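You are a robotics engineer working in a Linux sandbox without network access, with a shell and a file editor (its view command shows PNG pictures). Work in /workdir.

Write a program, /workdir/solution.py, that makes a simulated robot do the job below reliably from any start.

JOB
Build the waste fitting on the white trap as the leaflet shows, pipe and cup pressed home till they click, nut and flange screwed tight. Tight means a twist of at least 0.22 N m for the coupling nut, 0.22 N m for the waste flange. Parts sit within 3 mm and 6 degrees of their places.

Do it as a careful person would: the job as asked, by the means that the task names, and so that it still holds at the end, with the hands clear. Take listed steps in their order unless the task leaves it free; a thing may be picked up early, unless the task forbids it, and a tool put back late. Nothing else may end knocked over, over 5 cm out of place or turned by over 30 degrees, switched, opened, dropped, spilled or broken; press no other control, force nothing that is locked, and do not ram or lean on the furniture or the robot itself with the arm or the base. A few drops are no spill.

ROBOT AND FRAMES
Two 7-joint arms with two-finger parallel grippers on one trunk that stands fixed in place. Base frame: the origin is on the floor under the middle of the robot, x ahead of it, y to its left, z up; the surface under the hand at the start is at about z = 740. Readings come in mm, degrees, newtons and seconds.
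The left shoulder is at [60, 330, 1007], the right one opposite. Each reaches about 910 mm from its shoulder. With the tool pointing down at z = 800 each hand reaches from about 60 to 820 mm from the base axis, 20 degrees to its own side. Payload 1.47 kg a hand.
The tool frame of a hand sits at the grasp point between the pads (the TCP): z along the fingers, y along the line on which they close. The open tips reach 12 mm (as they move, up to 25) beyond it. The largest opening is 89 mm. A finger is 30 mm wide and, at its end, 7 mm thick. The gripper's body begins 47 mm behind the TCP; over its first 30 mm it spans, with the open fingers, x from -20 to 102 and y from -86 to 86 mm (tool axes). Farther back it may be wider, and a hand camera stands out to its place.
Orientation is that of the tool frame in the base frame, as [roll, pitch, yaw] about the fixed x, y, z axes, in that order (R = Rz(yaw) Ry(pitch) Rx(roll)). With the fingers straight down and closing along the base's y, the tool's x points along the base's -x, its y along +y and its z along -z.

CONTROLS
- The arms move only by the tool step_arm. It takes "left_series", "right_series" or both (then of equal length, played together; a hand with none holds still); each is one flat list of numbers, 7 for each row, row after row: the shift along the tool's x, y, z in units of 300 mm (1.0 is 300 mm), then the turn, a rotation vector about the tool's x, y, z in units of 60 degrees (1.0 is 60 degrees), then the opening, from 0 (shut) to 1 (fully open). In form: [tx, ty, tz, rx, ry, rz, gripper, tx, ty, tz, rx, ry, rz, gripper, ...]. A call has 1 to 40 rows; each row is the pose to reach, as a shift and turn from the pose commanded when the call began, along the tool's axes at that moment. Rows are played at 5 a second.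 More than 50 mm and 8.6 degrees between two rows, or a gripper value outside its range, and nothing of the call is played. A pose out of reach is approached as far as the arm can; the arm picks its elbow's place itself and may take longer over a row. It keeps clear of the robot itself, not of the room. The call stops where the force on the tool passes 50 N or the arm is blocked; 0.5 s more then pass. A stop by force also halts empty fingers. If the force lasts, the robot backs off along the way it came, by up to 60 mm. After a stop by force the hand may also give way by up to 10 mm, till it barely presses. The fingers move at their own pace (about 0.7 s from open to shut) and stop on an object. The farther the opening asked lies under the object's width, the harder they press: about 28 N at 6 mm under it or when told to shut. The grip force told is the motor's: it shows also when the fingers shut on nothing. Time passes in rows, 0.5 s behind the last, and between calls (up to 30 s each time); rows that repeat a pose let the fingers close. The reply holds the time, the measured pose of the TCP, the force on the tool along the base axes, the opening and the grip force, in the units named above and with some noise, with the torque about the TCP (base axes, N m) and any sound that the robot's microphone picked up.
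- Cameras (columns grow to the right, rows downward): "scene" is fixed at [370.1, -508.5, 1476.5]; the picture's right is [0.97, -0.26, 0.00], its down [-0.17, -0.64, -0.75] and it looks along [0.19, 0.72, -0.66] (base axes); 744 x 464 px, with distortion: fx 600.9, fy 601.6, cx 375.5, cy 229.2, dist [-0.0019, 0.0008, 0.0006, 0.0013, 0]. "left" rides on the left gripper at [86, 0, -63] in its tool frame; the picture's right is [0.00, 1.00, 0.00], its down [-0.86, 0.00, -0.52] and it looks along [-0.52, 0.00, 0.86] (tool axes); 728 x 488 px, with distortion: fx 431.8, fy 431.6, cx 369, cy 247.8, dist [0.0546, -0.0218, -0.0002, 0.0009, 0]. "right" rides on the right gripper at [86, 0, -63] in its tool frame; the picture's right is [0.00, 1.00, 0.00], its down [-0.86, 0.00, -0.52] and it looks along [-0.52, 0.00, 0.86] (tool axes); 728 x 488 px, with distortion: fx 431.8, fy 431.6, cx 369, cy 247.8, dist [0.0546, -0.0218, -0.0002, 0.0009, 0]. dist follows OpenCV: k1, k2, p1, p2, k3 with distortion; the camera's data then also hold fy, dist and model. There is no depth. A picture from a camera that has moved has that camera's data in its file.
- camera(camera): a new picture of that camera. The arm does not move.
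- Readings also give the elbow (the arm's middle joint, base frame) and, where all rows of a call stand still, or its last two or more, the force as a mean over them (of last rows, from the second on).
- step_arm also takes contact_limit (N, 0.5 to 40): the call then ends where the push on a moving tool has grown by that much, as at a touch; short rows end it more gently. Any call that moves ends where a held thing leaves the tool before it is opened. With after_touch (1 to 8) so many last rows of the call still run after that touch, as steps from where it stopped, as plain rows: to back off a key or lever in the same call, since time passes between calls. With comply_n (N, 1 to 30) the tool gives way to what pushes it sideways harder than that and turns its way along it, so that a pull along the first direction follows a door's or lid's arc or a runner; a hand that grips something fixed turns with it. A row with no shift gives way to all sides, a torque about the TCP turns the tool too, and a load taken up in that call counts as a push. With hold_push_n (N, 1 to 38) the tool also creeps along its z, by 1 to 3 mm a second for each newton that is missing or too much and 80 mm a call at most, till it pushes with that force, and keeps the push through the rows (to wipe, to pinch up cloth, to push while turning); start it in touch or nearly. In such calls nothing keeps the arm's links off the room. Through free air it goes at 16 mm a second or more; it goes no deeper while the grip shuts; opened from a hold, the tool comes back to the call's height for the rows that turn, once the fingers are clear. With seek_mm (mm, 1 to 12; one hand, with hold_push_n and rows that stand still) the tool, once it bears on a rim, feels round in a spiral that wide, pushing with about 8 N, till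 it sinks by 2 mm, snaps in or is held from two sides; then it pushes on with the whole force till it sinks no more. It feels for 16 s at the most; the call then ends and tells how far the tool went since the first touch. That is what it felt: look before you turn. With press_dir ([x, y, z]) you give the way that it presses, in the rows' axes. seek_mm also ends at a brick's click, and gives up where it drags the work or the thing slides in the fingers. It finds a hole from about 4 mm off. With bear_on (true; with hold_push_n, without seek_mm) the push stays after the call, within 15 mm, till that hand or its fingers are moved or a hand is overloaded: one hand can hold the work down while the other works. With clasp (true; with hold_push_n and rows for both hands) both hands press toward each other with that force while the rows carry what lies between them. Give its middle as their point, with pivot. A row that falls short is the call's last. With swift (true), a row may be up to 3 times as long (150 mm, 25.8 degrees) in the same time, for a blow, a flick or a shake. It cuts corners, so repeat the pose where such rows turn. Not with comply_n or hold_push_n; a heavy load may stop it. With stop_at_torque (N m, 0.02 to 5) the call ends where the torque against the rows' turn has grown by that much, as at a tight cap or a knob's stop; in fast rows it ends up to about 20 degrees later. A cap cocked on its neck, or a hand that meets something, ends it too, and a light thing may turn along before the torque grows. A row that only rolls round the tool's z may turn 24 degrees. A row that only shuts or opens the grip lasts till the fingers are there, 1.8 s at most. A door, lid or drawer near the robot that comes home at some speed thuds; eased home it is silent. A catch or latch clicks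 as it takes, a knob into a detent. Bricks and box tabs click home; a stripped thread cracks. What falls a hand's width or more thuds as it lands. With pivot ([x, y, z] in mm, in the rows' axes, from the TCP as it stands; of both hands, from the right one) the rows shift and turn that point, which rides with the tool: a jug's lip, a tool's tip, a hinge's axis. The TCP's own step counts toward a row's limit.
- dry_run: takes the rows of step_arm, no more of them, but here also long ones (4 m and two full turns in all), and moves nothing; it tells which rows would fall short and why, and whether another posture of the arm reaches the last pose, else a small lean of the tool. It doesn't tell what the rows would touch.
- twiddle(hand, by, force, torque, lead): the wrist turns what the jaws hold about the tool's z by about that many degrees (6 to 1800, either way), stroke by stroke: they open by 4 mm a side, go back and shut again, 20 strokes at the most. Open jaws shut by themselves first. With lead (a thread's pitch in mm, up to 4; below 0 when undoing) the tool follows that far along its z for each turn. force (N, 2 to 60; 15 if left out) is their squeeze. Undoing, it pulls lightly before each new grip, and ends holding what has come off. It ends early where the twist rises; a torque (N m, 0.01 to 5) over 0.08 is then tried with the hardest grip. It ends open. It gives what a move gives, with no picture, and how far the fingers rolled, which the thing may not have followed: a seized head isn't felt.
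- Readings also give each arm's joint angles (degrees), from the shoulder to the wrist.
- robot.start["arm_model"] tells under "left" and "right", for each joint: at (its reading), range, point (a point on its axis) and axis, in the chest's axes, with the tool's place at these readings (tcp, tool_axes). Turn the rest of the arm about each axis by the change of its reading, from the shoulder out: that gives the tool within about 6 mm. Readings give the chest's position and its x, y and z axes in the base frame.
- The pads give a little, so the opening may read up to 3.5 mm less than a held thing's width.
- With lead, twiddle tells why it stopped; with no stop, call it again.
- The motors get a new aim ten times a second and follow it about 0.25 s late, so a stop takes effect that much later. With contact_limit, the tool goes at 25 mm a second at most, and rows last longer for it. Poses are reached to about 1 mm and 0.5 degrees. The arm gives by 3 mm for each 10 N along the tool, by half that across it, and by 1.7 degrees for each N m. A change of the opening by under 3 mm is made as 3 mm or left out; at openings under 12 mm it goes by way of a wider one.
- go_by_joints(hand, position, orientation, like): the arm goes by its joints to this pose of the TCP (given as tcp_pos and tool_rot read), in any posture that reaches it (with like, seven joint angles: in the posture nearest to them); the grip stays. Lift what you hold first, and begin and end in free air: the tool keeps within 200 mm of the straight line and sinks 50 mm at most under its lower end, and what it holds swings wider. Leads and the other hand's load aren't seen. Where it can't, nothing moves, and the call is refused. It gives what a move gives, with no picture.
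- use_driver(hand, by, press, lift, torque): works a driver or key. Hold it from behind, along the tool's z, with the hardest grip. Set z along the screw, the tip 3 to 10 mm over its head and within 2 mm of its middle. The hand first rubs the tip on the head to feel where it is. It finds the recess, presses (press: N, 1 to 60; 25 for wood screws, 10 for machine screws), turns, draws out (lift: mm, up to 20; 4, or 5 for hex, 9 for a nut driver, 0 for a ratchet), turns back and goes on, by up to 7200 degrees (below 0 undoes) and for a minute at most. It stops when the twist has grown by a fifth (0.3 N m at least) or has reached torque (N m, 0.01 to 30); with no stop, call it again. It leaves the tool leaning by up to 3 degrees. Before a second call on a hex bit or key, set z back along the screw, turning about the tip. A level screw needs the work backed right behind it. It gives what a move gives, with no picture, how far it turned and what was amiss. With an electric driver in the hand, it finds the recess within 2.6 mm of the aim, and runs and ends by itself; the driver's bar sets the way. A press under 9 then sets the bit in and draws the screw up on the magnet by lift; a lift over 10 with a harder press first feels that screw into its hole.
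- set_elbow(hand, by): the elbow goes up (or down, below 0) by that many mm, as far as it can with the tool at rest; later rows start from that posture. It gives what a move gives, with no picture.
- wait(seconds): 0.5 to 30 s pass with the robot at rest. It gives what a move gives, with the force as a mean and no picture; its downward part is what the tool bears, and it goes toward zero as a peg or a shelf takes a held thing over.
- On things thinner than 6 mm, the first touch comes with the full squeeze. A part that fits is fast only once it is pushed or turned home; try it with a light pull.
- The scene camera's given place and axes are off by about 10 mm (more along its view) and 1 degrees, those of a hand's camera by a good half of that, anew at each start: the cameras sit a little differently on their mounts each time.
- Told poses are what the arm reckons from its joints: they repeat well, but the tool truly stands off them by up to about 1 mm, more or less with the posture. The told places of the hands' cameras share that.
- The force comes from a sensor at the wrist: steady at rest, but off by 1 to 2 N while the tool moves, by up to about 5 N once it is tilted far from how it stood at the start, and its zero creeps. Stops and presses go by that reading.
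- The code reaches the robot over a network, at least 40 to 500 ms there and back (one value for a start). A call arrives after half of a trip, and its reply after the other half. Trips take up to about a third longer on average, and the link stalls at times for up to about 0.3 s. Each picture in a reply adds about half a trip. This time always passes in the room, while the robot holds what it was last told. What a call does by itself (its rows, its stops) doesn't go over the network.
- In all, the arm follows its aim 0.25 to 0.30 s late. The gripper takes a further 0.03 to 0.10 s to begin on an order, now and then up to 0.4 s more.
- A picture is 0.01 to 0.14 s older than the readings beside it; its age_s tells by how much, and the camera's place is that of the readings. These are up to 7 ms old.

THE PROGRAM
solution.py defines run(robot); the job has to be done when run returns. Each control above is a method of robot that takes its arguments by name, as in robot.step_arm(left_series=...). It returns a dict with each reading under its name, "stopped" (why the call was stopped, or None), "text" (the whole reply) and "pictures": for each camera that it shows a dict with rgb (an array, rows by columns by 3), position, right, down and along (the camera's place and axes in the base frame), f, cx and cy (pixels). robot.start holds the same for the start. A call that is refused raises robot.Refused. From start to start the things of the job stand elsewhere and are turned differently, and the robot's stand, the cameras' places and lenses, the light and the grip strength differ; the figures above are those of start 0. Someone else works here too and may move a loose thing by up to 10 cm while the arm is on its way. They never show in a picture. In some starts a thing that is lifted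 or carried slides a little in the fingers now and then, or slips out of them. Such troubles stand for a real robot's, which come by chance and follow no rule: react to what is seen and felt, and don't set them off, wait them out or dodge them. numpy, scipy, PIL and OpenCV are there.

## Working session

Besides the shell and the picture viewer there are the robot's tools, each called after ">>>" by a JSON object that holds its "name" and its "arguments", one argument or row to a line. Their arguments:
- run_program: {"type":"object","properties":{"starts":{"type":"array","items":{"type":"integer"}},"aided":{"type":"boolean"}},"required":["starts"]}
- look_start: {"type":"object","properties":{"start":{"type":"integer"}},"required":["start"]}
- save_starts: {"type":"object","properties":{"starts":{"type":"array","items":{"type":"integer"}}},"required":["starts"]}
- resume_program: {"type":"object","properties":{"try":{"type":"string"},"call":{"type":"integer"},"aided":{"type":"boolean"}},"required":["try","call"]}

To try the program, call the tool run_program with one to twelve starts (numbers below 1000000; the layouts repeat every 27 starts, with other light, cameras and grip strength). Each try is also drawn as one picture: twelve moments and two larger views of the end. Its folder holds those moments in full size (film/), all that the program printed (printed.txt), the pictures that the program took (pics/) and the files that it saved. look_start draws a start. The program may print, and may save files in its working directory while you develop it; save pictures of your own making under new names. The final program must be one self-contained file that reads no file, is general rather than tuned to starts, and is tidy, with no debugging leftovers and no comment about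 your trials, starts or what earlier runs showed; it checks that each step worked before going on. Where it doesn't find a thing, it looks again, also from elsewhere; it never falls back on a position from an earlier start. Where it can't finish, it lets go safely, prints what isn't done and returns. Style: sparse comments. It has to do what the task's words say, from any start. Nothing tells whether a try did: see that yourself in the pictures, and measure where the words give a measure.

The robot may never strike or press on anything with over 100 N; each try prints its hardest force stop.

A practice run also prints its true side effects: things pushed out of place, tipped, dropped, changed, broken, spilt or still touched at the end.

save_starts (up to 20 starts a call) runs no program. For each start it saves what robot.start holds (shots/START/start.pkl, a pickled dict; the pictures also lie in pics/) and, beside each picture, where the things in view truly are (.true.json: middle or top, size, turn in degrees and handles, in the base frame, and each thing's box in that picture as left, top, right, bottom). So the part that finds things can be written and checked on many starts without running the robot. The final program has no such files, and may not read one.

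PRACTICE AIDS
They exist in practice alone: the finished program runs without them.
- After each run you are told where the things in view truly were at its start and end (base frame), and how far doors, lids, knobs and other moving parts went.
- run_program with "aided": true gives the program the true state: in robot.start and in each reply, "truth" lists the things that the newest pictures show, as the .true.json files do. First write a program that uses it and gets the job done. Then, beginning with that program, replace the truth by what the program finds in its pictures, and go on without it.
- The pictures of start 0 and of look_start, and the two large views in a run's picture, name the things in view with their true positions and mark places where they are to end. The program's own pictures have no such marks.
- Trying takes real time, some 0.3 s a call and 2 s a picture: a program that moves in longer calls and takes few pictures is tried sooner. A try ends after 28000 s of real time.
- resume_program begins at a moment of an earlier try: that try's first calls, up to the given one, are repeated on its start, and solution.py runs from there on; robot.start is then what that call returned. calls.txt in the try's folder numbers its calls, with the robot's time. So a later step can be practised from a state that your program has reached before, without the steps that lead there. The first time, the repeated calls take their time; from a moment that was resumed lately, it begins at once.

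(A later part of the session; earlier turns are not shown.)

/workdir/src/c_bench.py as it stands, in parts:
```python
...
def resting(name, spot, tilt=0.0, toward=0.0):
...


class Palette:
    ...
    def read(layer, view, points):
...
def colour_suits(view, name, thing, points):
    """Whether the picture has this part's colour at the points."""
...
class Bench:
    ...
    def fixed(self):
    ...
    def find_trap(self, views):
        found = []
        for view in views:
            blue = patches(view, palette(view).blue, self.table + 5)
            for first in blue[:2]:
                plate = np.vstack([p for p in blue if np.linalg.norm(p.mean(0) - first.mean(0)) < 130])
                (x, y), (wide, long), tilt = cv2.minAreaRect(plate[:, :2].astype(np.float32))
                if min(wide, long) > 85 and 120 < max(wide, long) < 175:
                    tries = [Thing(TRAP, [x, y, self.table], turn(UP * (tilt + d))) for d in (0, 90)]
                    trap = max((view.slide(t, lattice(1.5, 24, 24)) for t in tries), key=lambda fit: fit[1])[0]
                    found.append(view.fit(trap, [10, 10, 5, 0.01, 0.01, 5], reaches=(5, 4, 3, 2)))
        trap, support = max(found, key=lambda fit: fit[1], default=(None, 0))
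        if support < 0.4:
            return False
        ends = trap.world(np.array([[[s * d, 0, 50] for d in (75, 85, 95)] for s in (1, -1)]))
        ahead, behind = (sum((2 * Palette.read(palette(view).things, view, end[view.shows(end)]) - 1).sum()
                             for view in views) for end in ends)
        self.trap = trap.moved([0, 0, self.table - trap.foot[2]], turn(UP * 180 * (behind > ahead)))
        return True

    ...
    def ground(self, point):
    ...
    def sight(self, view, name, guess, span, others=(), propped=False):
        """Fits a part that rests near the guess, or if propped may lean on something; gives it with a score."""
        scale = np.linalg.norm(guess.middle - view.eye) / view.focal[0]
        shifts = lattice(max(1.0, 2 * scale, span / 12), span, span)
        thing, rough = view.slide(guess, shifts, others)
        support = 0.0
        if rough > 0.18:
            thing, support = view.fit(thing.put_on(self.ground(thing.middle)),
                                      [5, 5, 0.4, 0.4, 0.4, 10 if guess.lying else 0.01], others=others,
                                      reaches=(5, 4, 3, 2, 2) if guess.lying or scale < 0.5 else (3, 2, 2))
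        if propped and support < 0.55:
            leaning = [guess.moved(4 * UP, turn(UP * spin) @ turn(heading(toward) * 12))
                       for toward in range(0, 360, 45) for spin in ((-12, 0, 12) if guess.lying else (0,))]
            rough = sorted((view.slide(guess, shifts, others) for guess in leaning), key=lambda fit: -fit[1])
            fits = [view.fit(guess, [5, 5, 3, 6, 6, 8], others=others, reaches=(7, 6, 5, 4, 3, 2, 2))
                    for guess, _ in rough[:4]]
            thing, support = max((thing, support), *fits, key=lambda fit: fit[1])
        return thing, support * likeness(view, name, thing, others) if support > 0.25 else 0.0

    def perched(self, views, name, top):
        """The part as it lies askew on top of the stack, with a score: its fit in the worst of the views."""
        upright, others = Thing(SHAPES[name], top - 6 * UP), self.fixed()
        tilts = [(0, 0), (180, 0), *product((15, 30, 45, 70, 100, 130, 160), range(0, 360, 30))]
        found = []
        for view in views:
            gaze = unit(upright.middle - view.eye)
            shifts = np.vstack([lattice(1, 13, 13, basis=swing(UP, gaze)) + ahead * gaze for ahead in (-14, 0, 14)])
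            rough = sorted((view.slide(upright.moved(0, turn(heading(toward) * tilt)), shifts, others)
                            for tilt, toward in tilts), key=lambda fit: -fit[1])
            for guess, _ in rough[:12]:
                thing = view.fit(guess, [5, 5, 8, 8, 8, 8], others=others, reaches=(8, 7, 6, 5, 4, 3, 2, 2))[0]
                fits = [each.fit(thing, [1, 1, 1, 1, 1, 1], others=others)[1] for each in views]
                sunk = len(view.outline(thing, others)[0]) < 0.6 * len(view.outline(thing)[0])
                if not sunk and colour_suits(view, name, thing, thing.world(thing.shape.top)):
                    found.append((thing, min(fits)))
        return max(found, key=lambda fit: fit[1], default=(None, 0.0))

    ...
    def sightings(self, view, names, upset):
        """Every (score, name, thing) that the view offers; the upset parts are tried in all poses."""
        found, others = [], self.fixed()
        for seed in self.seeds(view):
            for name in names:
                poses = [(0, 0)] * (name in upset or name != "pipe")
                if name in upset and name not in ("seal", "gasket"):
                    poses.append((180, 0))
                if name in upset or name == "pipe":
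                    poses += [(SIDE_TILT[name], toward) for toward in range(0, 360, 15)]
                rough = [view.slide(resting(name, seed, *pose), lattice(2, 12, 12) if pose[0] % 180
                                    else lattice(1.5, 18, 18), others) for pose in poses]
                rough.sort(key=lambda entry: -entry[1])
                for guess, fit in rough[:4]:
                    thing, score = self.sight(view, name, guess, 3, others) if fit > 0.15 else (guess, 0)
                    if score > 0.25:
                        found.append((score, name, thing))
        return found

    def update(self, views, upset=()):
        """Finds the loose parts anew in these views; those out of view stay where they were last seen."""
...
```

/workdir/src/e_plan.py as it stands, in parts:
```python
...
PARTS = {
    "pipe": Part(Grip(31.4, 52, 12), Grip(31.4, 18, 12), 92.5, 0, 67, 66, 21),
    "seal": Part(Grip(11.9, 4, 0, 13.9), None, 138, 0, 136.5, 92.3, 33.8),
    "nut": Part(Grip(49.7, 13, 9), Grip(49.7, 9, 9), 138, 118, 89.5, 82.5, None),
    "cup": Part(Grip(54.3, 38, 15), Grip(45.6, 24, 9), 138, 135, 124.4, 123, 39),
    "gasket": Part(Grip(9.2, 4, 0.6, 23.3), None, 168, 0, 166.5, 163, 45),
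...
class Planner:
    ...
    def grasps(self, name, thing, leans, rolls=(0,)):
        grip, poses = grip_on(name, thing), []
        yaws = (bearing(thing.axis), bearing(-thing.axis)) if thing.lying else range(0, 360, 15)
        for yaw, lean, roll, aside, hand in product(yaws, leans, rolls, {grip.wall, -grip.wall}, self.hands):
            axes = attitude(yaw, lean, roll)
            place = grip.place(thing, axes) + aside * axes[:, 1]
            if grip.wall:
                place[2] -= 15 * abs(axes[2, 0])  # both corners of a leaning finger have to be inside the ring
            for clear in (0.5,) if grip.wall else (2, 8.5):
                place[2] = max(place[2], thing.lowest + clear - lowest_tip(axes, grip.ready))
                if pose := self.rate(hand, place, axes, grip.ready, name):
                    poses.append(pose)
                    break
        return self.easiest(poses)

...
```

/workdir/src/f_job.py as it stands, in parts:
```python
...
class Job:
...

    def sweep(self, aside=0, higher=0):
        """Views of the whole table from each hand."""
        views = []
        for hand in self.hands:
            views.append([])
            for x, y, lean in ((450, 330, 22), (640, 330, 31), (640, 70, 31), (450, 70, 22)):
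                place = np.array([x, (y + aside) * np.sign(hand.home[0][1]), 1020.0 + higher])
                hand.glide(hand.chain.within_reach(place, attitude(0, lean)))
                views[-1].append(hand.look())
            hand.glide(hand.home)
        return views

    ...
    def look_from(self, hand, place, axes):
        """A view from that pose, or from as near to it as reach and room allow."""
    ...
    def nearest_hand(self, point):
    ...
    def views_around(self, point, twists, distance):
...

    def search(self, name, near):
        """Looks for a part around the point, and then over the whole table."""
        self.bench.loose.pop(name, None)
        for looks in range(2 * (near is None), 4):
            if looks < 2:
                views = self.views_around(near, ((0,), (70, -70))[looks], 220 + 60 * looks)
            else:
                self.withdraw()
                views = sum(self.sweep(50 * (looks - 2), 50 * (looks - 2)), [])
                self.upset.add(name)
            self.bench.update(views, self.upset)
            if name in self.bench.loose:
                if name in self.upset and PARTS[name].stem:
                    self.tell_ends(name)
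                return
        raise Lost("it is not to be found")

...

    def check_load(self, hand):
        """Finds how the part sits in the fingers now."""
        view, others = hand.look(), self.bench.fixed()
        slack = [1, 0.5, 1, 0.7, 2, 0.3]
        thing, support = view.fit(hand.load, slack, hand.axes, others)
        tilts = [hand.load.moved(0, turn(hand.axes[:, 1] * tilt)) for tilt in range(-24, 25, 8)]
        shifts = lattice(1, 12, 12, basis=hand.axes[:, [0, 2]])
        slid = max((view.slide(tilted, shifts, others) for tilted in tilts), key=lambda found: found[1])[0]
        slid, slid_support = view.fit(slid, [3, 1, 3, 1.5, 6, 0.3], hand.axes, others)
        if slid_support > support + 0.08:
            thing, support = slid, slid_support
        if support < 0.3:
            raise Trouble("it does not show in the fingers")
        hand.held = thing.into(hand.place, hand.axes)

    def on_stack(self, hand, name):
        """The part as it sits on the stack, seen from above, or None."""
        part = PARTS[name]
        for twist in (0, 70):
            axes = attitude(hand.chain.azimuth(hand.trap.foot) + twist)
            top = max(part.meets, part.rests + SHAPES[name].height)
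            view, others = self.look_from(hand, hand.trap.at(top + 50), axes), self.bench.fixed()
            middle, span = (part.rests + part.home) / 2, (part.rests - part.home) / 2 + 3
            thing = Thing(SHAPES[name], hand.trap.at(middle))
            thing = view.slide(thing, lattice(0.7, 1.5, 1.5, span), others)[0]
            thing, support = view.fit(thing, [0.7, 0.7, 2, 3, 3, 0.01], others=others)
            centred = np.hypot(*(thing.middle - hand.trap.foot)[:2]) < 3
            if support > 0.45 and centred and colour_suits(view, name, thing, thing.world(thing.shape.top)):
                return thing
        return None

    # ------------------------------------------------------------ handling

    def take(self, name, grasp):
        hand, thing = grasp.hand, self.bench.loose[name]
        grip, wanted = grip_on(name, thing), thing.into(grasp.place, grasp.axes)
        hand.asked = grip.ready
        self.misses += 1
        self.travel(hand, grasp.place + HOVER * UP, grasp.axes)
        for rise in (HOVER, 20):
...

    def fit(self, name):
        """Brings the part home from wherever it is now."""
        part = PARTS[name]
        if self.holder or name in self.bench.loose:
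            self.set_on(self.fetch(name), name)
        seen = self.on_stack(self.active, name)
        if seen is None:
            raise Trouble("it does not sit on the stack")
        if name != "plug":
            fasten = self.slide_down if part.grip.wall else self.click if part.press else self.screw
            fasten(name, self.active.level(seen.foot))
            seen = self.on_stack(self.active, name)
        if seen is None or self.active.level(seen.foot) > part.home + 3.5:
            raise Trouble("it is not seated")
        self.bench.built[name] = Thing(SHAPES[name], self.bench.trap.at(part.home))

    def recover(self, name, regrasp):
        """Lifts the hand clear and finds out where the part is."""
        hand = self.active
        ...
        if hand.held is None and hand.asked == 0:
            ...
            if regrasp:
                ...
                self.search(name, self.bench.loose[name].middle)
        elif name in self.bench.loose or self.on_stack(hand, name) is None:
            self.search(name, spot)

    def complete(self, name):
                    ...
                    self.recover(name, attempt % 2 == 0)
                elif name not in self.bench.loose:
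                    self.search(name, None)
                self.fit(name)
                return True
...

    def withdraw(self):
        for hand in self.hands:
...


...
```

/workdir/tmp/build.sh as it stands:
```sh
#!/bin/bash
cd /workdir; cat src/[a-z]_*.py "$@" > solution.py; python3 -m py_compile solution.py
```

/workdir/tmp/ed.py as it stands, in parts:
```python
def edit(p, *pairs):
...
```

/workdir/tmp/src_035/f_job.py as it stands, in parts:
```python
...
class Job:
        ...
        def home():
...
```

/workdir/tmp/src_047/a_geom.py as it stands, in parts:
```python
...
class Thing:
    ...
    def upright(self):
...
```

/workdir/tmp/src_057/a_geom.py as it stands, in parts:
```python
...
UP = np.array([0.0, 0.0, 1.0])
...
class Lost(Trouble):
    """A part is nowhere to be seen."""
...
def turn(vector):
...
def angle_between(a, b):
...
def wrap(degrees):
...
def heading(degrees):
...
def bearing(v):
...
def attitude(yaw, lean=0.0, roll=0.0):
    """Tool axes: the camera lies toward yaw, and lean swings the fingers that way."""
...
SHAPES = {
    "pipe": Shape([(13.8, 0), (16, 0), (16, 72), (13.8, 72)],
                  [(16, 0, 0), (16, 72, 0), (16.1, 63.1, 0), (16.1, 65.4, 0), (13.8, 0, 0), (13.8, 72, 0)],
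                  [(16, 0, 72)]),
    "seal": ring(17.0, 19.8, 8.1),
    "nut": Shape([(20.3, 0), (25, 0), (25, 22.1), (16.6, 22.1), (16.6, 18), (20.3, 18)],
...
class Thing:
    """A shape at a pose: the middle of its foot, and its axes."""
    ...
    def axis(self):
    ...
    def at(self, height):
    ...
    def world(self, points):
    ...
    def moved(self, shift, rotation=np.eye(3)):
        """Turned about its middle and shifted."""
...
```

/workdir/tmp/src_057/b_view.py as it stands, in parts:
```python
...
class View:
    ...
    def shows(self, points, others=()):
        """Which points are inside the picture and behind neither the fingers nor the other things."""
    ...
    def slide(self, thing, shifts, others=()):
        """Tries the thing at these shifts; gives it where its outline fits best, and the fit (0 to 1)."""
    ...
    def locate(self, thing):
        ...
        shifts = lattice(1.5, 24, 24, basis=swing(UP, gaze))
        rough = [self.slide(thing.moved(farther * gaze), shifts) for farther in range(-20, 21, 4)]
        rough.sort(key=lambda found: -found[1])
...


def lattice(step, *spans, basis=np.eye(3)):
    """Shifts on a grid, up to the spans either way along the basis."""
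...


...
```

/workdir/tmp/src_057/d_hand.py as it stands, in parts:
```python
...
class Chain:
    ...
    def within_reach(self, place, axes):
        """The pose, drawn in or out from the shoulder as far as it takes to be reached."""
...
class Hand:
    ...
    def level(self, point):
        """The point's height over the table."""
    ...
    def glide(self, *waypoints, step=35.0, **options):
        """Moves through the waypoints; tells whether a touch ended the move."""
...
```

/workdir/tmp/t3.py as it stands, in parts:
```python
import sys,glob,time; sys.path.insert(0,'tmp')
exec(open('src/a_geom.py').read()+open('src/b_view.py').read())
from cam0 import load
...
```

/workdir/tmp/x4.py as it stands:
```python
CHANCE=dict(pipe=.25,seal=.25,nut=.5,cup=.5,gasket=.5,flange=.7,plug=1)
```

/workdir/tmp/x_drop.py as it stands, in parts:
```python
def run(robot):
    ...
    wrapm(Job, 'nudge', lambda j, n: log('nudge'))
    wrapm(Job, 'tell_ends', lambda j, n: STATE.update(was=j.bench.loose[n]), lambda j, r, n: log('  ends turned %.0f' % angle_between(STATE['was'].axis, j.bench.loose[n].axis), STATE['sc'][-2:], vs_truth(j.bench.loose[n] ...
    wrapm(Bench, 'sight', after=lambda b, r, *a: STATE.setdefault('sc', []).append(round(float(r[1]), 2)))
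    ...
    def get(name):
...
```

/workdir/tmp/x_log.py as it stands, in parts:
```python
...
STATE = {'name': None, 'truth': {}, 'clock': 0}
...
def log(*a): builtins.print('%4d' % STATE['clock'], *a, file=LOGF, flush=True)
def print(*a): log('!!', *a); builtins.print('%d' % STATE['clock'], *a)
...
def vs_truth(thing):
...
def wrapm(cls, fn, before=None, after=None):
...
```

```bash
cd /workdir/tmp && python - <<'E'
from ed import edit
edit('c_bench.py', ('''            leaning = [guess.moved(4 * UP, turn(UP * spin) @ turn(heading(toward) * 12))
                       for toward in range(0, 360, 45) for spin in ((-12, 0, 12) if guess.lying else (0,))]
            rough = sorted((view.slide(guess, shifts, others) for guess in leaning), key=lambda fit: -fit[1])
            fits = [view.fit(guess, [5, 5, 3, 6, 6, 8], others=others, reaches=(7, 6, 5, 4, 3, 2, 2))
                    for guess, _ in rough[:4]]
            thing, support = max((thing, support), *fits, key=lambda fit: fit[1])
''','''            leaning = [guess.moved(4 * UP, turn(UP * spin) @ turn(heading(toward) * 12))
                       for toward in range(0, 360, 45) for spin in ((-12, 0, 12) if guess.lying else (0,))]
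            rough = best_first(view.slide(pose, shifts, others) for pose in [guess, *leaning])
            fits = [view.fit(pose, [5, 5, 3, 6, 6, 8], others=others, reaches=(7, 6, 5, 4, 3, 2, 2))
                    for pose, _ in rough[:4]]
            thing, support = best_first([(thing, support), *fits])[0]
'''),
('''            rough = sorted((view.slide(upright.moved(0, turn(heading(toward) * tilt)), shifts, others)
                            for tilt, toward in tilts), key=lambda fit: -fit[1])
''','''            rough = best_first(view.slide(upright.moved(0, turn(heading(toward) * tilt)), shifts, others)
                               for tilt, toward in tilts)
'''),
('''        found = []
        for view in views:
            gaze''','''        found = [(None, 0.0)]
        for view in views:
            gaze'''),
('return max(found, key=lambda fit: fit[1], default=(None, 0.0))','return best_first(found)[0]'),
('''        found = []
        for view in views:
            blue''','''        found = [(None, 0.0)]
        for view in views:
            blue'''),
('max((view.slide(t, lattice(1.5, 24, 24)) for t in tries), key=lambda fit: fit[1])[0]','best_first(view.slide(t, lattice(1.5, 24, 24)) for t in tries)[0][0]'),
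('max(found, key=lambda fit: fit[1], default=(None, 0))','best_first(found)[0]'),
('''                rough = [view.slide(resting(name, seed, *pose), lattice(2, 12, 12) if pose[0] % 180
                                    else lattice(1.5, 18, 18), others) for pose in poses]
                rough.sort(key=lambda entry: -entry[1])
''','''                rough = best_first(view.slide(resting(name, seed, *pose), lattice(2, 12, 12) if pose[0] % 180
                                              else lattice(1.5, 18, 18), others) for pose in poses)
'''))
edit('b_view.py', ('''        rough = [self.slide(thing.moved(farther''','''def lattice(step''','''        rough = best_first(self.slide(thing.moved(farther * gaze), shifts) for farther in range(-20, 21, 4))
        return best_first(self.fit(guess, [10, 10, 10, 1, 1, 3], reaches=(6, 5, 4, 3, 2, 2))
                          for guess, _ in rough[:3])[0]


def best_first(fits):
    return sorted(fits, key=lambda fit: -fit[1])


'''))
edit('e_plan.py', ('if thing.lying else range(0, 360, 15)','if abs(thing.axis[2]) < 0.96 else range(0, 360, 15)'))
edit('f_job.py', ('''    def sweep(self, aside=0, higher=0):''','''    def sweep(self, aside=0, higher=0, outward=0):'''),
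('''            views.append([])
''','''            views.append([])
            side = np.sign(hand.home[0][1])
'''),
('''                place = np.array([x, (y + aside) * np.sign(hand.home[0][1]), 1020.0 + higher])
                hand.glide(hand.chain.within_reach(place, attitude(0, lean)))
''','''                place = np.array([x, (y + aside) * side, 1020.0 + higher])
                hand.glide(hand.chain.within_reach(place, attitude(0, lean, outward * side)))
'''),
('    def search(self, name, near):','    def check_load','''    def ever_wider(self, near):
        """Sets of views: around the point first, and then over the whole table."""
        if near is not None:
            yield self.views_around(near, (0,), 220)
            yield self.views_around(near, (70, -70), 280)
        self.withdraw()
        for offsets in ((0, 0, 0), (60, 0, 25), (50, 50, 0)):
            yield sum(self.sweep(*offsets), [])

    def search(self, name, near):
        for views in self.ever_wider(near):
            self.bench.loose.pop(name, None)
            self.bench.update(views, self.upset)
            if name in self.bench.loose and (name not in self.upset or PARTS[name].grip.wall or self.confirm(name)):
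                return
            self.upset.add(name)
        self.bench.loose.pop(name, None)
        raise Lost("it is not to be found")

    def confirm(self, name):
        """Looks aslant at a part that may have fallen, to be sure of it and of which end is which."""
        thing = self.bench.loose[name]
        spot, tilt, toward = self.bench.ground(thing.middle), angle_between(thing.axis, UP), bearing(thing.axis)
        reverse = resting(name, spot, tilt if thing.lying else 180 - tilt, toward + 180)
        hand = self.nearest_hand(spot)
        azimuth = hand.chain.azimuth(spot)
        view = self.look_from(hand, spot + 85 * UP, attitude(azimuth + wrap(2 * (toward - azimuth)) / 2 * thing.lying))
        seen, score = best_first(self.bench.sight(view, name, guess, 8, self.bench.fixed(), True)
                                 for guess in (thing, reverse))[0]
        if score > 0.35:
            self.bench.loose[name] = seen
        return score > 0.2 or view.shows(thing.world(thing.shape.points), self.bench.fixed()).mean() < 0.7

'''),
('''        slid = max((view.slide(tilted, shifts, others) for tilted in tilts), key=lambda found: found[1])[0]''','''        slid = best_first(view.slide(tilted, shifts, others) for tilted in tilts)[0][0]'''),
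('    def on_stack(self, hand, name):','    # ------------------------------------------------------------ handling','''    def on_stack(self, hand, name):
        """The part as it sits on the stack, or None; one that lies askew up there counts as loose again."""
        def centred(thing):
            return np.hypot(*(thing.middle - hand.trap.foot)[:2]) < 3 and angle_between(thing.axis, UP) < 15

        part, views, others = PARTS[name], [], self.bench.fixed()
        top = max(part.meets, part.rests + SHAPES[name].height)
        middle, span = (part.rests + part.home) / 2, (part.rests - part.home) / 2 + 3
        for twist in (0, 70):
            view = self.look_from(hand, hand.trap.at(top + 50), attitude(hand.chain.azimuth(hand.trap.foot) + twist))
            thing = view.slide(Thing(SHAPES[name], hand.trap.at(middle)), lattice(0.7, 1.5, 1.5, span), others)[0]
            thing, support = view.fit(thing, [0.7, 0.7, 2, 3, 3, 0.01], others=others)
            if support > 0.45 and centred(thing) and colour_suits(view, name, thing, thing.world(thing.shape.top)):
                return thing
            views.append(view)
        thing, score = self.bench.perched(views, name, hand.trap.at(part.meets))
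        if score > 0.5:
            if centred(thing):
                return thing
            self.bench.loose[name] = thing
        return None

'''),
('''        elif name in self.bench.loose or self.on_stack(hand, name) is None:
            self.search(name, spot)
''','''        elif name in self.bench.loose and hand.level(spot) < 60:
            self.search(name, spot)
        else:
            self.bench.loose.pop(name, None)
            if self.on_stack(hand, name) is None and name not in self.bench.loose:
                self.search(name, spot)
'''),
('''                if name not in self.bench.loose:
                    self.upset.add(name)
        return False''','''                if name not in self.bench.loose or self.active.level(self.bench.loose[name].middle) > 60:
                    self.upset.add(name)
        return False'''))
E
sed -i "s/'tell_ends'/'confirm'/" x_drop.py
python - <<'E'
s=open('/workdir/src/f_job.py').read()
print(s[s.index('    def fit(self'):s.index('    def withdraw')])
E
```

```text
    def fit(self, name):
        """Brings the part home from wherever it is now."""
        part = PARTS[name]
        if self.holder or name in self.bench.loose:
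            self.set_on(self.fetch(name), name)
        seen = self.on_stack(self.active, name)
        if seen is None:
            raise Trouble("it does not sit on the stack")
        if name != "plug":
            fasten = self.slide_down if part.grip.wall else self.click if part.press else self.screw
            fasten(name, self.active.level(seen.foot))
            seen = self.on_stack(self.active, name)
        if seen is None or self.active.level(seen.foot) > part.home + 3.5:
            raise Trouble("it is not seated")
        self.bench.built[name] = Thing(SHAPES[name], self.bench.trap.at(part.home))

    def recover(self, name, regrasp):
        """Lifts the hand clear and finds out where the part is."""
        hand = self.active
        spot = self.bench.loose[name].middle if name in self.bench.loose else hand.tips
        if hand.held is None and hand.asked == 0:
            hand.jaws(PARTS[name].grip.ready)
        if hand.place[2] < self.clear_level(hand):
            hand.shift(HOVER / 2 * UP, step=8)
        if hand.held is not None:
            if regrasp:
                self.lay_down(hand, name)
                self.search(name, self.bench.loose[name].middle)
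        elif name in self.bench.loose and hand.level(spot) < 60:
            self.search(name, spot)
        else:
            self.bench.loose.pop(name, None)
            if self.on_stack(hand, name) is None and name not in self.bench.loose:
                self.search(name, spot)

    def complete(self, name):
        """Fits the part, with new attempts after any trouble; tells whether it is home."""
        for hand in self.hands:
            hand.sounds = ""
        for attempt in range(ATTEMPTS):
            try:
                if attempt:
                    self.recover(name, attempt % 2 == 0)
                elif name not in self.bench.loose:
                    self.search(name, None)
                self.fit(name)
                return True
            except (Trouble, self.robot.Refused) as trouble:
                print(f"{name}: {trouble}")
                if isinstance(trouble, Lost):
                    break
                if name not in self.bench.loose or self.active.level(self.bench.loose[name].middle) > 60:
                    self.upset.add(name)
        return False
```

```bash
cd /workdir && grep -h 'ends turned' runs/05[0-8]*/log.txt | sed 's/.*\[\([0-9.]*\), \([0-9.]*\)\] err.*tilt/\1 \2/' | awk '{m=$1>$2?$1:$2; printf "%s(%s) ", m,$3}'; cat >> tmp/x_log.py <<'E'
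wrapm(Bench, 'perched', after=lambda b, r, *a: r[1] > 0.35 and log('  perched %.2f' % r[1], r[0].middle - b.trap.foot, vs_truth(r[0])))
wrapm(Bench, 'sight', after=lambda b, r, *a: STATE.update(sc=STATE.get('sc', [])[-3:] + [round(float(r[1]), 2)]))
wrapm(Job, 'confirm', lambda j, n: STATE.update(was=j.bench.loose[n]), lambda j, r, n: log('  confirm', r, 'turned %.0f' % angle_between(STATE['was'].axis, j.bench.loose[n].axis), STATE['sc'][-2:], vs_truth(j.bench.loose[n])))
wrapm(Job, 'hand_over', lambda j, h, n: log('hand over'))
wrapm(Job, 'nudge', lambda j, n: log('nudge'))
E
sed -i "/wrapm(/d" tmp/x_drop.py; echo "CHANCE=dict(pipe=.5,seal=.4,nut=.5,cup=.5,gasket=.5,flange=.7,plug=1)" > tmp/x4.py; tmp/build.sh tmp/x_log.py tmp/x4.py tmp/x_over.py; python -m pyflakes solution.py 2>/dev/null | head
```

```text
0.81(0/0) 0.23(63/61) 0.22(63/61) 0.21(63/61) 0.8(0/0) 0.45(180/180) 0.58(0/0) 0.27(76/75) 0.28(76/75) 0.67(0/0) 0.71(0/0) 0.69(0/0) 0.2(63/61) 0.0(63/61) 0.0(63/61) 0.0(63/61) 0.7(0/0) 0.62(180/180) 0.83(0/0) 0.52(180/180) 0.79(0/0) 0.69(0/0) 0.62(76/75) ends(turned) 0.63(90/90) 0.55(78/78) 0.66(78/78) 0.7(0/0) 0.52(180/180) 0.54(180/180) 0.63(0/0) 0.68(0/0) 0.37(180/168) 0.36(180/168) 0.38(180/168) 0.38(180/168) 0.66(0/0) 0.68(0/0) 0.51(180/180) 0.63(76/75) 0.65(76/76) 0.68(76/76) ends(turned) 0.68(0/0) ends(turned) 0.66(78/78) 0.0(78/93) 0.0(78/93) 0.0(78/93) 0.0(78/93) 
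```

>>> {"name": "run_program", "arguments": {
  "starts": [93,94,95,98,99,100],
  "aided": true
}}

```text
start 93: the program ran to its end; ended at 318 s after 169 calls; force stops 0; side effects: wa seal is still touched; picture: runs/060_start93/film.png
truly, at the start (base frame, mm): pipe seal middle [685.0, 281.0, 744.0], turned 79.0 degrees; waste gasket middle [561.0, -95.0, 744.0], turned 105.0 degrees; basin plug middle [643.0, -42.0, 755.0], turned -70.0 degrees; tail pipe middle [538.0, 141.0, 756.0], turned 142.0 degrees; coupling nut middle [754.0, 262.0, 751.0], turned -166.0 degrees; waste cup middle [555.0, 251.0, 762.0], turned 152.0 degrees; waste flange middle [443.0, -75.0, 754.0], turned -75.0 degrees
truly, at the end (base frame, mm): pipe seal middle [400.0, 367.0, 1009.0], turned 79.0 degrees; waste gasket middle [561.0, -95.0, 744.0], turned 105.0 degrees; basin plug middle [643.0, -42.0, 755.0], turned -70.0 degrees; tail pipe middle [650.0, 100.0, 842.0], turned 133.0 degrees; coupling nut middle [754.0, 262.0, 751.0], turned -166.0 degrees; waste cup middle [555.0, 251.0, 762.0], turned 152.0 degrees; waste flange middle [443.0, -75.0, 754.0], turned -75.0 degrees
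staged seal (array([  1.,   3., 167.]), 1)
189 seal: staged drop
317 seal: it is not to be found
317 not fitted: seal, nut, cup, gasket, flange, plug

start 94: the program ran to its end; ended at 1298 s after 650 calls; force stops 0; side effects: none; picture: runs/060_start94/film.png
truly, at the start (base frame, mm): pipe seal middle [455.0, 342.0, 744.0], turned 70.0 degrees; waste gasket middle [519.0, -9.0, 744.0], turned -168.0 degrees; basin plug middle [577.0, -182.0, 755.0], turned 87.0 degrees; tail pipe middle [757.0, 410.0, 756.0], turned -56.0 degrees; coupling nut middle [677.0, 300.0, 751.0], turned -116.0 degrees; waste cup middle [563.0, 245.0, 762.0], turned 139.0 degrees; waste flange middle [672.0, -42.0, 754.0], turned 155.0 degrees
truly, at the end (base frame, mm): waste gasket middle [601.0, 100.0, 908.0], turned -147.0 degrees; basin plug middle [600.0, 99.0, 916.0], turned -35.0 degrees; tail pipe middle [600.0, 100.0, 842.0], turned 180.0 degrees; coupling nut middle [600.0, 100.0, 833.0], turned -178.0 degrees; waste cup middle [600.0, 100.0, 886.0], turned 126.0 degrees; waste flange middle [600.0, 100.0, 906.0], turned -3.0 degrees
112 pipe: it slipped out of the fingers
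staged seal (array([  8.,  17., 168.]), 4)
245 seal: staged drop
staged nut (array([  3.,   1., 129.]), 32)
507 nut: staged drop
staged flange (array([  1.,  -2., 176.]), 19)
811 flange: staged drop
staged plug (array([171., 101.,  18.]), 75)
983 plug: staged drop
1094 plug: it slipped out of the fingers
1140 plug: it does not show in the fingers
1141 plug: it slipped out of the fingers
1221 plug: it slipped out of the fingers
1298 the waste fitting is built

start 95: the program ran to its end; ended at 320 s after 164 calls; force stops 0; side effects: wa seal is still touched; picture: runs/060_start95/film.png
truly, at the start (base frame, mm): pipe seal middle [496.0, 194.0, 744.0], turned 169.0 degrees; waste gasket middle [693.0, 47.0, 744.0], turned 70.0 degrees; basin plug middle [751.0, -102.0, 755.0], turned -120.0 degrees; tail pipe middle [416.0, 197.0, 756.0], turned -91.0 degrees; coupling nut middle [482.0, 81.0, 751.0], turned 17.0 degrees; waste cup middle [638.0, -98.0, 762.0], turned -113.0 degrees; waste flange middle [587.0, -215.0, 754.0], turned -28.0 degrees
truly, at the end (base frame, mm): pipe seal middle [400.0, 367.0, 1008.0], turned 155.0 degrees; waste gasket middle [693.0, 47.0, 744.0], turned 70.0 degrees; basin plug middle [751.0, -102.0, 755.0], turned -120.0 degrees; tail pipe middle [600.0, 150.0, 842.0], turned 150.0 degrees; coupling nut middle [482.0, 81.0, 751.0], turned 17.0 degrees; waste cup middle [638.0, -98.0, 762.0], turned -113.0 degrees; waste flange middle [587.0, -215.0, 754.0], turned -28.0 degrees
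staged seal (array([  4.,   6., 166.]), 12)
190 seal: staged drop
320 seal: it is not to be found
320 not fitted: seal, nut, cup, gasket, flange, plug

start 98: the program ran to its end; ended at 1175 s after 524 calls; force stops 0; side effects: none; picture: runs/060_start98/film.png
truly, at the start (base frame, mm): pipe seal middle [485.0, 70.0, 744.0], turned 94.0 degrees; waste gasket middle [391.0, -205.0, 744.0], turned -110.0 degrees; basin plug middle [761.0, -301.0, 755.0], turned -52.0 degrees; tail pipe middle [476.0, 226.0, 756.0], turned 159.0 degrees; coupling nut middle [526.0, -122.0, 751.0], turned -108.0 degrees; waste cup middle [669.0, 214.0, 762.0], turned -155.0 degrees; waste flange middle [624.0, -138.0, 754.0], turned 152.0 degrees
truly, at the end (base frame, mm): waste gasket middle [600.0, 50.0, 908.0], turned -76.0 degrees; basin plug middle [600.0, 50.0, 916.0], turned 39.0 degrees; tail pipe middle [600.0, 50.0, 842.0], turned -15.0 degrees; coupling nut middle [600.0, 50.0, 833.0], turned -118.0 degrees; waste cup middle [600.0, 50.0, 886.0], turned -49.0 degrees; waste flange middle [600.0, 50.0, 906.0], turned 156.0 degrees
staged pipe None
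122 pipe: staged drop
staged nut (array([ -43., -177.,   12.]), 0)
512 nut: staged drop
staged cup (array([ 76., 563.,  26.]), 78)
695 cup: staged drop
staged plug (array([  1.,  -4., 187.]), 30)
1094 plug: staged drop
1106 plug: it does not sit on the stack
1174 the waste fitting is built

start 99: the program ran to its end; ended at 1376 s after 774 calls; force stops 0; side effects: none; picture: runs/060_start99/film.png
truly, at the start (base frame, mm): pipe seal middle [598.0, 297.0, 744.0], turned 71.0 degrees; waste gasket middle [660.0, -409.0, 744.0], turned 47.0 degrees; basin plug middle [597.0, -229.0, 755.0], turned -52.0 degrees; tail pipe middle [604.0, 167.0, 756.0], turned 29.0 degrees; coupling nut middle [490.0, -35.0, 751.0], turned -56.0 degrees; waste cup middle [444.0, 99.0, 762.0], turned -32.0 degrees; waste flange middle [709.0, -200.0, 754.0], turned 117.0 degrees
truly, at the end (base frame, mm): waste gasket middle [600.0, 0.0, 908.0], turned 113.0 degrees; tail pipe middle [600.0, 0.0, 842.0], turned 93.0 degrees; coupling nut middle [600.0, 0.0, 833.0], turned 104.0 degrees; waste cup middle [600.0, 0.0, 886.0], turned 135.0 degrees; waste flange middle [600.0, 0.0, 906.0], turned -174.0 degrees
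89 pipe: it is no longer where it was
staged pipe (array([ -75., -184.,   17.]), 90)
120 pipe: staged drop
265 seal: it slipped out of the fingers
354 seal: it does not slide home
staged nut (array([  53., -427.,   20.]), 165)
455 nut: staged drop
536 nut: the fingers did not get it
554 nut: the fingers did not get it
572 nut: the fingers did not get it
606 nut: it is no longer where it was
624 nut: it slipped out of the fingers
652 nut: it is no longer where it was
670 nut: it does not show in the fingers
704 nut: it slipped out of the fingers
staged cup (array([ 154., -358.,   24.]), 78)
929 cup: staged drop
staged gasket (array([-228.,  169.,    3.]), 0)
1080 gasket: staged drop
staged flange (array([ -3.,  -5., 182.]), 43)
1195 flange: staged drop
staged plug (array([ -3.,  -1., 186.]), 33)
1364 plug: staged drop
1376 the waste fitting is built

start 100: the program ran to its end; ended at 996 s after 503 calls; force stops 0; side effects: none; picture: runs/060_start100/film.png
truly, at the start (base frame, mm): pipe seal middle [699.0, 278.0, 744.0], turned -10.0 degrees; waste gasket middle [647.0, -377.0, 744.0], turned -159.0 degrees; basin plug middle [720.0, -181.0, 755.0], turned 150.0 degrees; tail pipe middle [519.0, 152.0, 756.0], turned 142.0 degrees; coupling nut middle [695.0, 168.0, 751.0], turned -79.0 degrees; waste cup middle [552.0, -354.0, 762.0], turned -71.0 degrees; waste flange middle [409.0, -101.0, 754.0], turned 89.0 degrees
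truly, at the end (base frame, mm): waste gasket middle [651.0, 0.0, 908.0], turned -102.0 degrees; basin plug middle [650.0, 0.0, 916.0], turned 55.0 degrees; tail pipe middle [650.0, 0.0, 842.0], turned -150.0 degrees; coupling nut middle [650.0, 0.0, 833.0], turned -112.0 degrees; waste cup middle [650.0, 0.0, 886.0], turned -35.0 degrees; waste flange middle [650.0, 0.0, 906.0], turned 69.0 degrees
staged pipe (array([ 22.,  19., 127.]), 19)
124 pipe: staged drop
staged seal (array([ -6.,  -8., 166.]), 3)
322 seal: staged drop
staged nut (array([  0.,  -0., 100.]), 0)
481 nut: staged drop
staged flange (array([  0.,   2., 174.]), 18)
744 flange: staged drop
staged plug (array([ -2.,   1., 187.]), 21)
941 plug: staged drop
995 the waste fitting is built
```

```bash
cd /workdir; awk '$1>=300 && $1<=420' runs/060_start99/log.txt | grep -v repose | cut -c1-120;  awk '$1>=470 && $1<=740' runs/060_start99/log.txt | grep -v 'repose\|loose' | cut -c1-140
```

```text
 300   shut w 12.0 low corner 4.9 [-0.2  0.6 -0.2]
 301   load [-0.6 -0.1  0.3] turn 0.3 [0.81, 0.83] w 12.0 err [-1.2 -1.2  0.3] tilt 0/0
 305   load [ 0.2 -0.   0.3] turn 0.3 [0.85, 0.85] w 12.0 err [-1.  -0.7 -0.7] tilt 0/0
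 308   load [-0.1  0.1 -0.1] turn 0.1 [0.84, 0.84] w 12.0 err [-1.3 -0.2 -0.9] tilt 1/0
 315   let go l [605.7  11.1 905.9] [-25.   0.  -0.] w12.0 F[0.1 0.5 0.1] [  0.5  -0.5 137.2]
 317   push 9  tips [  6.8  11.9 140.8] w 12.0 [-0.8  1.6  8.4]
 320   push 2.5  tips [  7.1  11.6 138.9] w 14.7 [-1.6  1.   2.6]
 331   stack [  0.5   0.1 136.4] 0.88 err [-1.6 -0.8 -0.3] tilt 1/1
 335   gauge 33.8 -> 33.9 asked 33.8
 343   push 13  tips [  0.9  -1.4 141.2] w 35.2 [-0.5 -0.1  8.4]
 345   push 13  tips [  0.3  -1.  136.3] w 35.5 [-1.5  0.5  9.1]
 346   push 13  tips [  0.4  -1.3 135.7] w 36.0 [-2.   1.2 13.3]
 348   push 16  tips [  0.3  -1.2 135.4] w 36.0 [-0.3 -0.1 15.1]
 349   push 19  tips [ -0.   -1.1 135.1] w 36.5 [-2.4  1.2 18.9]
 354 !! seal: it does not slide home
 358   stack [ -0.6   1.2 128. ] 0.49 err [-1.9  0.5 -2.7] tilt 3/11
 358 == seal
 360   stack [ -1.1   1.3 127. ] 0.48 err [-2.3  0.6 -3.7] tilt 2/11
 364   gauge 33.8 -> 33.9 asked 33.8
 370   push 13  tips [ -0.7  -2.6 138.5] w 34.4 [-3.7  0.8 10.3]
 371   push 13  tips [ -0.9  -2.7 138.5] w 34.7 [-0.5 -0.5 11.6]
 377   gauge 34.4 -> 34.7 asked 34.4
 384   push 13  tips [  1.8   0.8 133.9] w 35.2 [0.2 1.4 6.1]
 385   >> ['stopped in row 3 (left hand): the held thing left the tool']
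 385   push 13  tips [  1.8   0.9 132.6] w 35.2 [-0.8  3.7  2.9]
 404   gauge 32.7 -> 32.0 asked 32.4
 407   push 13  tips [  3.4  -1.1 133.8] w 33.3 [-1.2  0.9 11.9]
 409   push 16  tips [  3.3  -1.2 133. ] w 33.3 [-0.8  0.6 16.1]
 411   push 19  tips [  3.1  -1.1 128.3] w 33.3 [-0.1 -0.9 15.7]
 413   push 19  tips [  2.8  -0.7 120.7] w 33.3 [-0.3 -0.1 15.6]
 415   push 19  tips [  2.9  -1.  112.7] w 33.3 [ 0.2  0.  15. ]
 418   push 19  tips [  2.5  -0.7 103.4] w 33.3 [ 1.   0.  15.2]
 420   push 19  tips [  2.6  -0.6 100.5] w 33.6 [-0.5  0.5 19.1]
 524   confirm True turned 165 [0.31, 0.53] err [-0.7  0.4  0.1] tilt 165/165
 524 == nut
 524 take right [ 651.5 -426.1  776.7] [-15.  -0.   0.] effort 0
 536   shut w 52.8 low corner 13.1 [ 0.1 -0.1  0. ]
 536 !! nut: the fingers did not get it
 544   confirm True turned 164 [0.32, 0.51] err [-1.   0.8  0. ] tilt 164/164
 544 == nut
 544 take right [ 651.3 -425.7  776.6] [-15.  -0.   0.] effort 0
 554   shut w 52.8 low corner 13.1 [ 0.  -0.2  0.1]
 554 !! nut: the fingers did not get it
 563   confirm True turned 164 [0.31, 0.52] err [-1.2  0.5  1.4] tilt 164/164
 563 == nut
 563 take right [ 652.1 -425.   777. ] [-15.  -0.   0.] effort 0
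 572   shut w 53.1 low corner 14.0 [0.2 0.1 0. ]
 572 !! nut: the fingers did not get it
 580   confirm True turned 163 [0.32, 0.51] err [-0.6  0.8  1.3] tilt 163/163
 580 == nut
 580 nudge
 604   confirm True turned 0 [0.3, 0.33] err [-1.6 -1.8 -8.9] tilt 0/156
 604 take right [ 633.4 -466.8  766.6] [-15.  -0.   0.] effort 8
 606 !! nut: it is no longer where it was
 613   confirm True turned 161 [0.3, 0.36] err [-0.7 -0.6 -0.4] tilt 161/156
 613 == nut
 613 take right [ 634.7 -465.1  775.2] [56. -0.  0.] effort 3
 623   shut w 51.2 low corner 11.9 [0.2 0.1 0.6]
 624   >> ['stopped in row 4 (right hand): the held thing left the tool']
 624 !! nut: it slipped out of the fingers
 634   stack None 0.3 
 650   confirm True turned 0 [0.27, 0.34] err [-2.3  0.8 -8.9] tilt 0/171
 650 == nut
 650 take right [ 629.7 -465.2  766.7] [-15.  -0.   0.] effort 8
 652 !! nut: it is no longer where it was
 659   confirm True turned 171 [0.25, 0.54] err [-1.1  1.   1. ] tilt 171/171
 659 == nut
 659 take right [ 631.2 -464.8  776.7] [-15.  -0.   0.] effort 0
 669   shut w 50.9 low corner 13.5 [0.  0.1 0. ]
 670 !! nut: it does not show in the fingers
 672 lay down
 683   let go r [ 619.9 -320.2  771.4] [ 5. -0. -0.] w50.9 F[0.1 0.  0. ] [  22.1 -320.    25.5]
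 691   confirm True turned 0 [0.69, 0.51] 
 691 == nut
 691 take right [ 616.2 -319.4  767.2] [ 0. -0.  0.] effort 0
 701   shut w 49.9 low corner 3.8 [0.  0.1 0. ]
 702   load [ 0.3 -0.1 -0.9] turn 0.2 [0.62, 0.62] w 49.9 err [-0.8  0.5  1.4] tilt 180/180
 702 hand over
 704   >> ['heard: thud', 'stopped in row 8 (right hand): the held thing left the tool']
 704 !! nut: it slipped out of the fingers
 714   stack None 0.26 
 739   confirm True turned 0 [0.65, 0.51] err [-1.7  0.2  0.6] tilt 180/180
 739 == nut
 739 take right [ 703.3 -294.8  767.3] [45. -0.  0.] effort 2
```

```bash
cd /workdir && awk '$1>=983 && $1<=1230' runs/060_start94/log.txt | grep -v 'repose\|loose' | cut -c1-140; awk '$1>=1090' runs/060_start98/log.txt | grep -v 'repose\|loose' | cut -c1-140 | head -22; grep -h 'perched\|confirm' runs/060*/log.txt | cut -c1-110
```

```text
 983 !! plug: staged drop
 996   stack None 0.32 
1034   confirm True turned 1 [0.59, 0.0] err [-1.4  0.2 -0. ] tilt 76/75
1034 == plug
1034 take left [768.4 301.1 774.9] [46. -0.  0.] effort 8
1044   shut w 39.6 low corner 11.5 [ 0.1  0.5 -0.3]
1046   load [-1.2 -0.  -0.1] turn 1.6 [0.69, 0.66] w 39.6 err [-1.6 -0.4 -0.5] tilt 78/75
1046 lay down
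1056   let go l [665.6 312.3 775.2] [-54.   0.   1.] w39.6 F[-0.1  0.7  0. ] [ 52.2 231.9  15.3]
1068   confirm True turned 2 [0.65, 0.26] err [-0.4  0.5 -0.1] tilt 76/75
1068 take left [671.  306.4 772.6] [126.  32.   0.] effort 183
1087   shut w 39.6 low corner 4.7 [-0.1  0.3  0.2]
1089   load [ 0.7  0.  -1.8] turn 8.8 [0.3, 0.47] w 39.6 err [ 0.6 -1.1  1.9] tilt 67/75
1094   >> ['heard: thud', 'stopped in row 17 (left hand): the held thing left the tool']
1094 !! plug: it slipped out of the fingers
1106   stack None 0.44 
1127   confirm True turned 0 [0.55, 0.38] err [-0.7  0.7 -0.8] tilt 180/180
1127 == plug
1127 take left [729.3 175.7 779.4] [30. -0.  0.] effort 2
1138   shut w 30.8 low corner 15.7 [-0.4  0.4  0.1]
1140 !! plug: it does not show in the fingers
1141   >> ['stopped in row 1 (left hand): the held thing left the tool']
1141 !! plug: it slipped out of the fingers
1151   stack None 0.46 
1164   confirm True turned 0 [0.55, 0.42] 
1164 == plug
1164 take left [715.6 195.8 779.4] [-15.  -0.   0.] effort 0
1175   shut w 30.4 low corner 15.2 [-0.2  0.3 -0.4]
1177   load [ 0.4 -0.   0.7] turn 2.3 [0.54, 0.55] w 30.4 err [-1.6  0.5 -0.9] tilt 178/180
1177 hand over
1183   load [ 0.1 -0.1  0.5] turn 0.4 [0.49, 0.52] w 30.4 err [-1.1 -1.3  0.1] tilt 80/80
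1199   load [-0.6  0.3  2.3] turn 2.6 [0.32, 0.75] w 39.2 err [ 0.2  0.9 -1.9] tilt 79/80
1199 lay down
1220   >> ['stopped in row 9 (right hand): the held thing left the tool']
1221 !! plug: it slipped out of the fingers
1091 landed (array([  1.1,  -3.9, 187.4]), 30)
1094 !! plug: staged drop
1100   stack [  1.3  -1.5 158.3] 0.47 err [  0.1   2.7 -13.6] tilt 1/30
1100 == plug
1106   perched 0.64 [ -0.3  -3.5 185.8] err [-1.5  0.4 -1.7] tilt 31/30
1106   stack None 0.51 
1106 !! plug: it does not sit on the stack
1120   perched 0.72 [  1.2  -4.2 186.8] err [-0.  -0.3 -0.7] tilt 30/30
1120   stack None 0.52 
1120 == plug
1120 take left [602.1  41.6 948.5] [-75.  -0.   0.] effort 108
1145   load [-0.  -0.1  1. ] turn 0.4 [0.72, 0.73] w 39.7 err [-0.9  1.8 -2.2] tilt 30/30
1149   load [ 0.6 -0.1  0.4] turn 1.5 [0.75, 0.74] w 39.7 err [-0.9 -0.2 -2.1] tilt 2/1
1153   load [-0.2  0.  -0.4] turn 0.8 [0.82, 0.76] w 39.7 err [-1.   0.3 -2.4] tilt 1/2
1162   push 6  tips [  2.3  -1.8 188.5] w 39.7 [-0.7 -0.3  4.9]
1163   load [-0.2  0.1  0.1] turn 0.5 [0.79, 0.78] w 39.7 err [-1.   0.1 -2.6] tilt 1/2
1163   let go l [590.7  54.8 948. ] [-30.  32.   0.] w39.7 F[ 0.2 -0.8  2.4] [ -1.    0.3 170.6]
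1170   stack [ -0.8   0.5 158.8] 0.87 err [-0.9  0.4 -2.3] tilt 1/0
1174 !! the waste fitting is built
 154   confirm True turned 0 [0.71, 0.0] err [-0.3  0.1  0. ] tilt 90/90
 174   confirm True turned 0 [0.71, 0.0] err [ 0.5 -0.5  0. ] tilt 90/90
 208   confirm True turned 0 [0.71, 0.0] err [-0.  -0.1 -0.1] tilt 90/90
 753   perched 0.80 [ -0.1   1.7 174.2] err [-0.5  0.1  0.3] tilt 18/18
 950   perched 0.77 [ -1.7   0.4 184.2] err [-0.1 -1.2 -2.7] tilt 23/21
 140   confirm True turned 0 [0.72, 0.0] err [-1.5  0.3 -0.3] tilt 90/90
 516   perched 0.78 [  3.1   0.7 128.3] err [-0.2 -0.2 -0.1] tilt 32/32
 820   perched 0.84 [  1.   -1.9 174.7] err [-0.3  0.2 -0.7] tilt 19/19
1034   confirm True turned 1 [0.59, 0.0] err [-1.4  0.2 -0. ] tilt 76/75
1068   confirm True turned 2 [0.65, 0.26] err [-0.4  0.5 -0.1] tilt 76/75
1127   confirm True turned 0 [0.55, 0.38] err [-0.7  0.7 -0.8] tilt 180/180
1164   confirm True turned 0 [0.55, 0.42] 
1246   confirm True turned 0 [0.71, 0.49] err [-0.2 -0.3 -1. ] tilt 0/0
 182   confirm True turned 0 [0.34, 0.0] err [ 2.  -0.2 -0.6] tilt 90/90
 207   confirm True turned 0 [0.57, 0.0] err [ 0.2  0.9 -0.6] tilt 90/90
 250   confirm True turned 2 [0.65, 0.0] err [-0.6  1.  -0.6] tilt 90/90
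 290   confirm True turned 180 [0.0, 0.71] err [ 0.4  1.1 -0.6] tilt 90/90
 541   confirm True turned 0 [0.67, 0.41] err [-0.5 -0.2 -0.5] tilt 0/0
 704   perched 0.36 [  1.4   1.1 115.8] err [-108.8 -335.    90.3] tilt 173/78
 770   confirm True turned 0 [0.81, 0.26] err [ 0.2 -0.6 -0.7] tilt 78/78
1106   perched 0.64 [ -0.3  -3.5 185.8] err [-1.5  0.4 -1.7] tilt 31/30
1120   perched 0.72 [  1.2  -4.2 186.8] err [-0.  -0.3 -0.7] tilt 30/30
 149   confirm True turned 0 [0.76, 0.0] err [-0.5  0.3  0.2] tilt 90/90
 177   confirm True turned 0 [0.76, 0.0] err [-1.4  0.7  0.2] tilt 90/90
 524   confirm True turned 165 [0.31, 0.53] err [-0.7  0.4  0.1] tilt 165/165
 544   confirm True turned 164 [0.32, 0.51] err [-1.   0.8  0. ] tilt 164/164
 563   confirm True turned 164 [0.31, 0.52] err [-1.2  0.5  1.4] tilt 164/164
 580   confirm True turned 163 [0.32, 0.51] err [-0.6  0.8  1.3] tilt 163/163
 604   confirm True turned 0 [0.3, 0.33] err [-1.6 -1.8 -8.9] tilt 0/156
 613   confirm True turned 161 [0.3, 0.36] err [-0.7 -0.6 -0.4] tilt 161/156
 650   confirm True turned 0 [0.27, 0.34] err [-2.3  0.8 -8.9] tilt 0/171
 659   confirm True turned 171 [0.25, 0.54] err [-1.1  1.   1. ] tilt 171/171
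 691   confirm True turned 0 [0.69, 0.51] 
 739   confirm True turned 0 [0.65, 0.51] err [-1.7  0.2  0.6] tilt 180/180
 997   confirm True turned 1 [0.66, 0.24] err [-0.6  1.   1.5] tilt 79/78
1203   perched 0.80 [ -4.2  -4.5 183.5] err [-1.4  0.1  0.6] tilt 43/43
```

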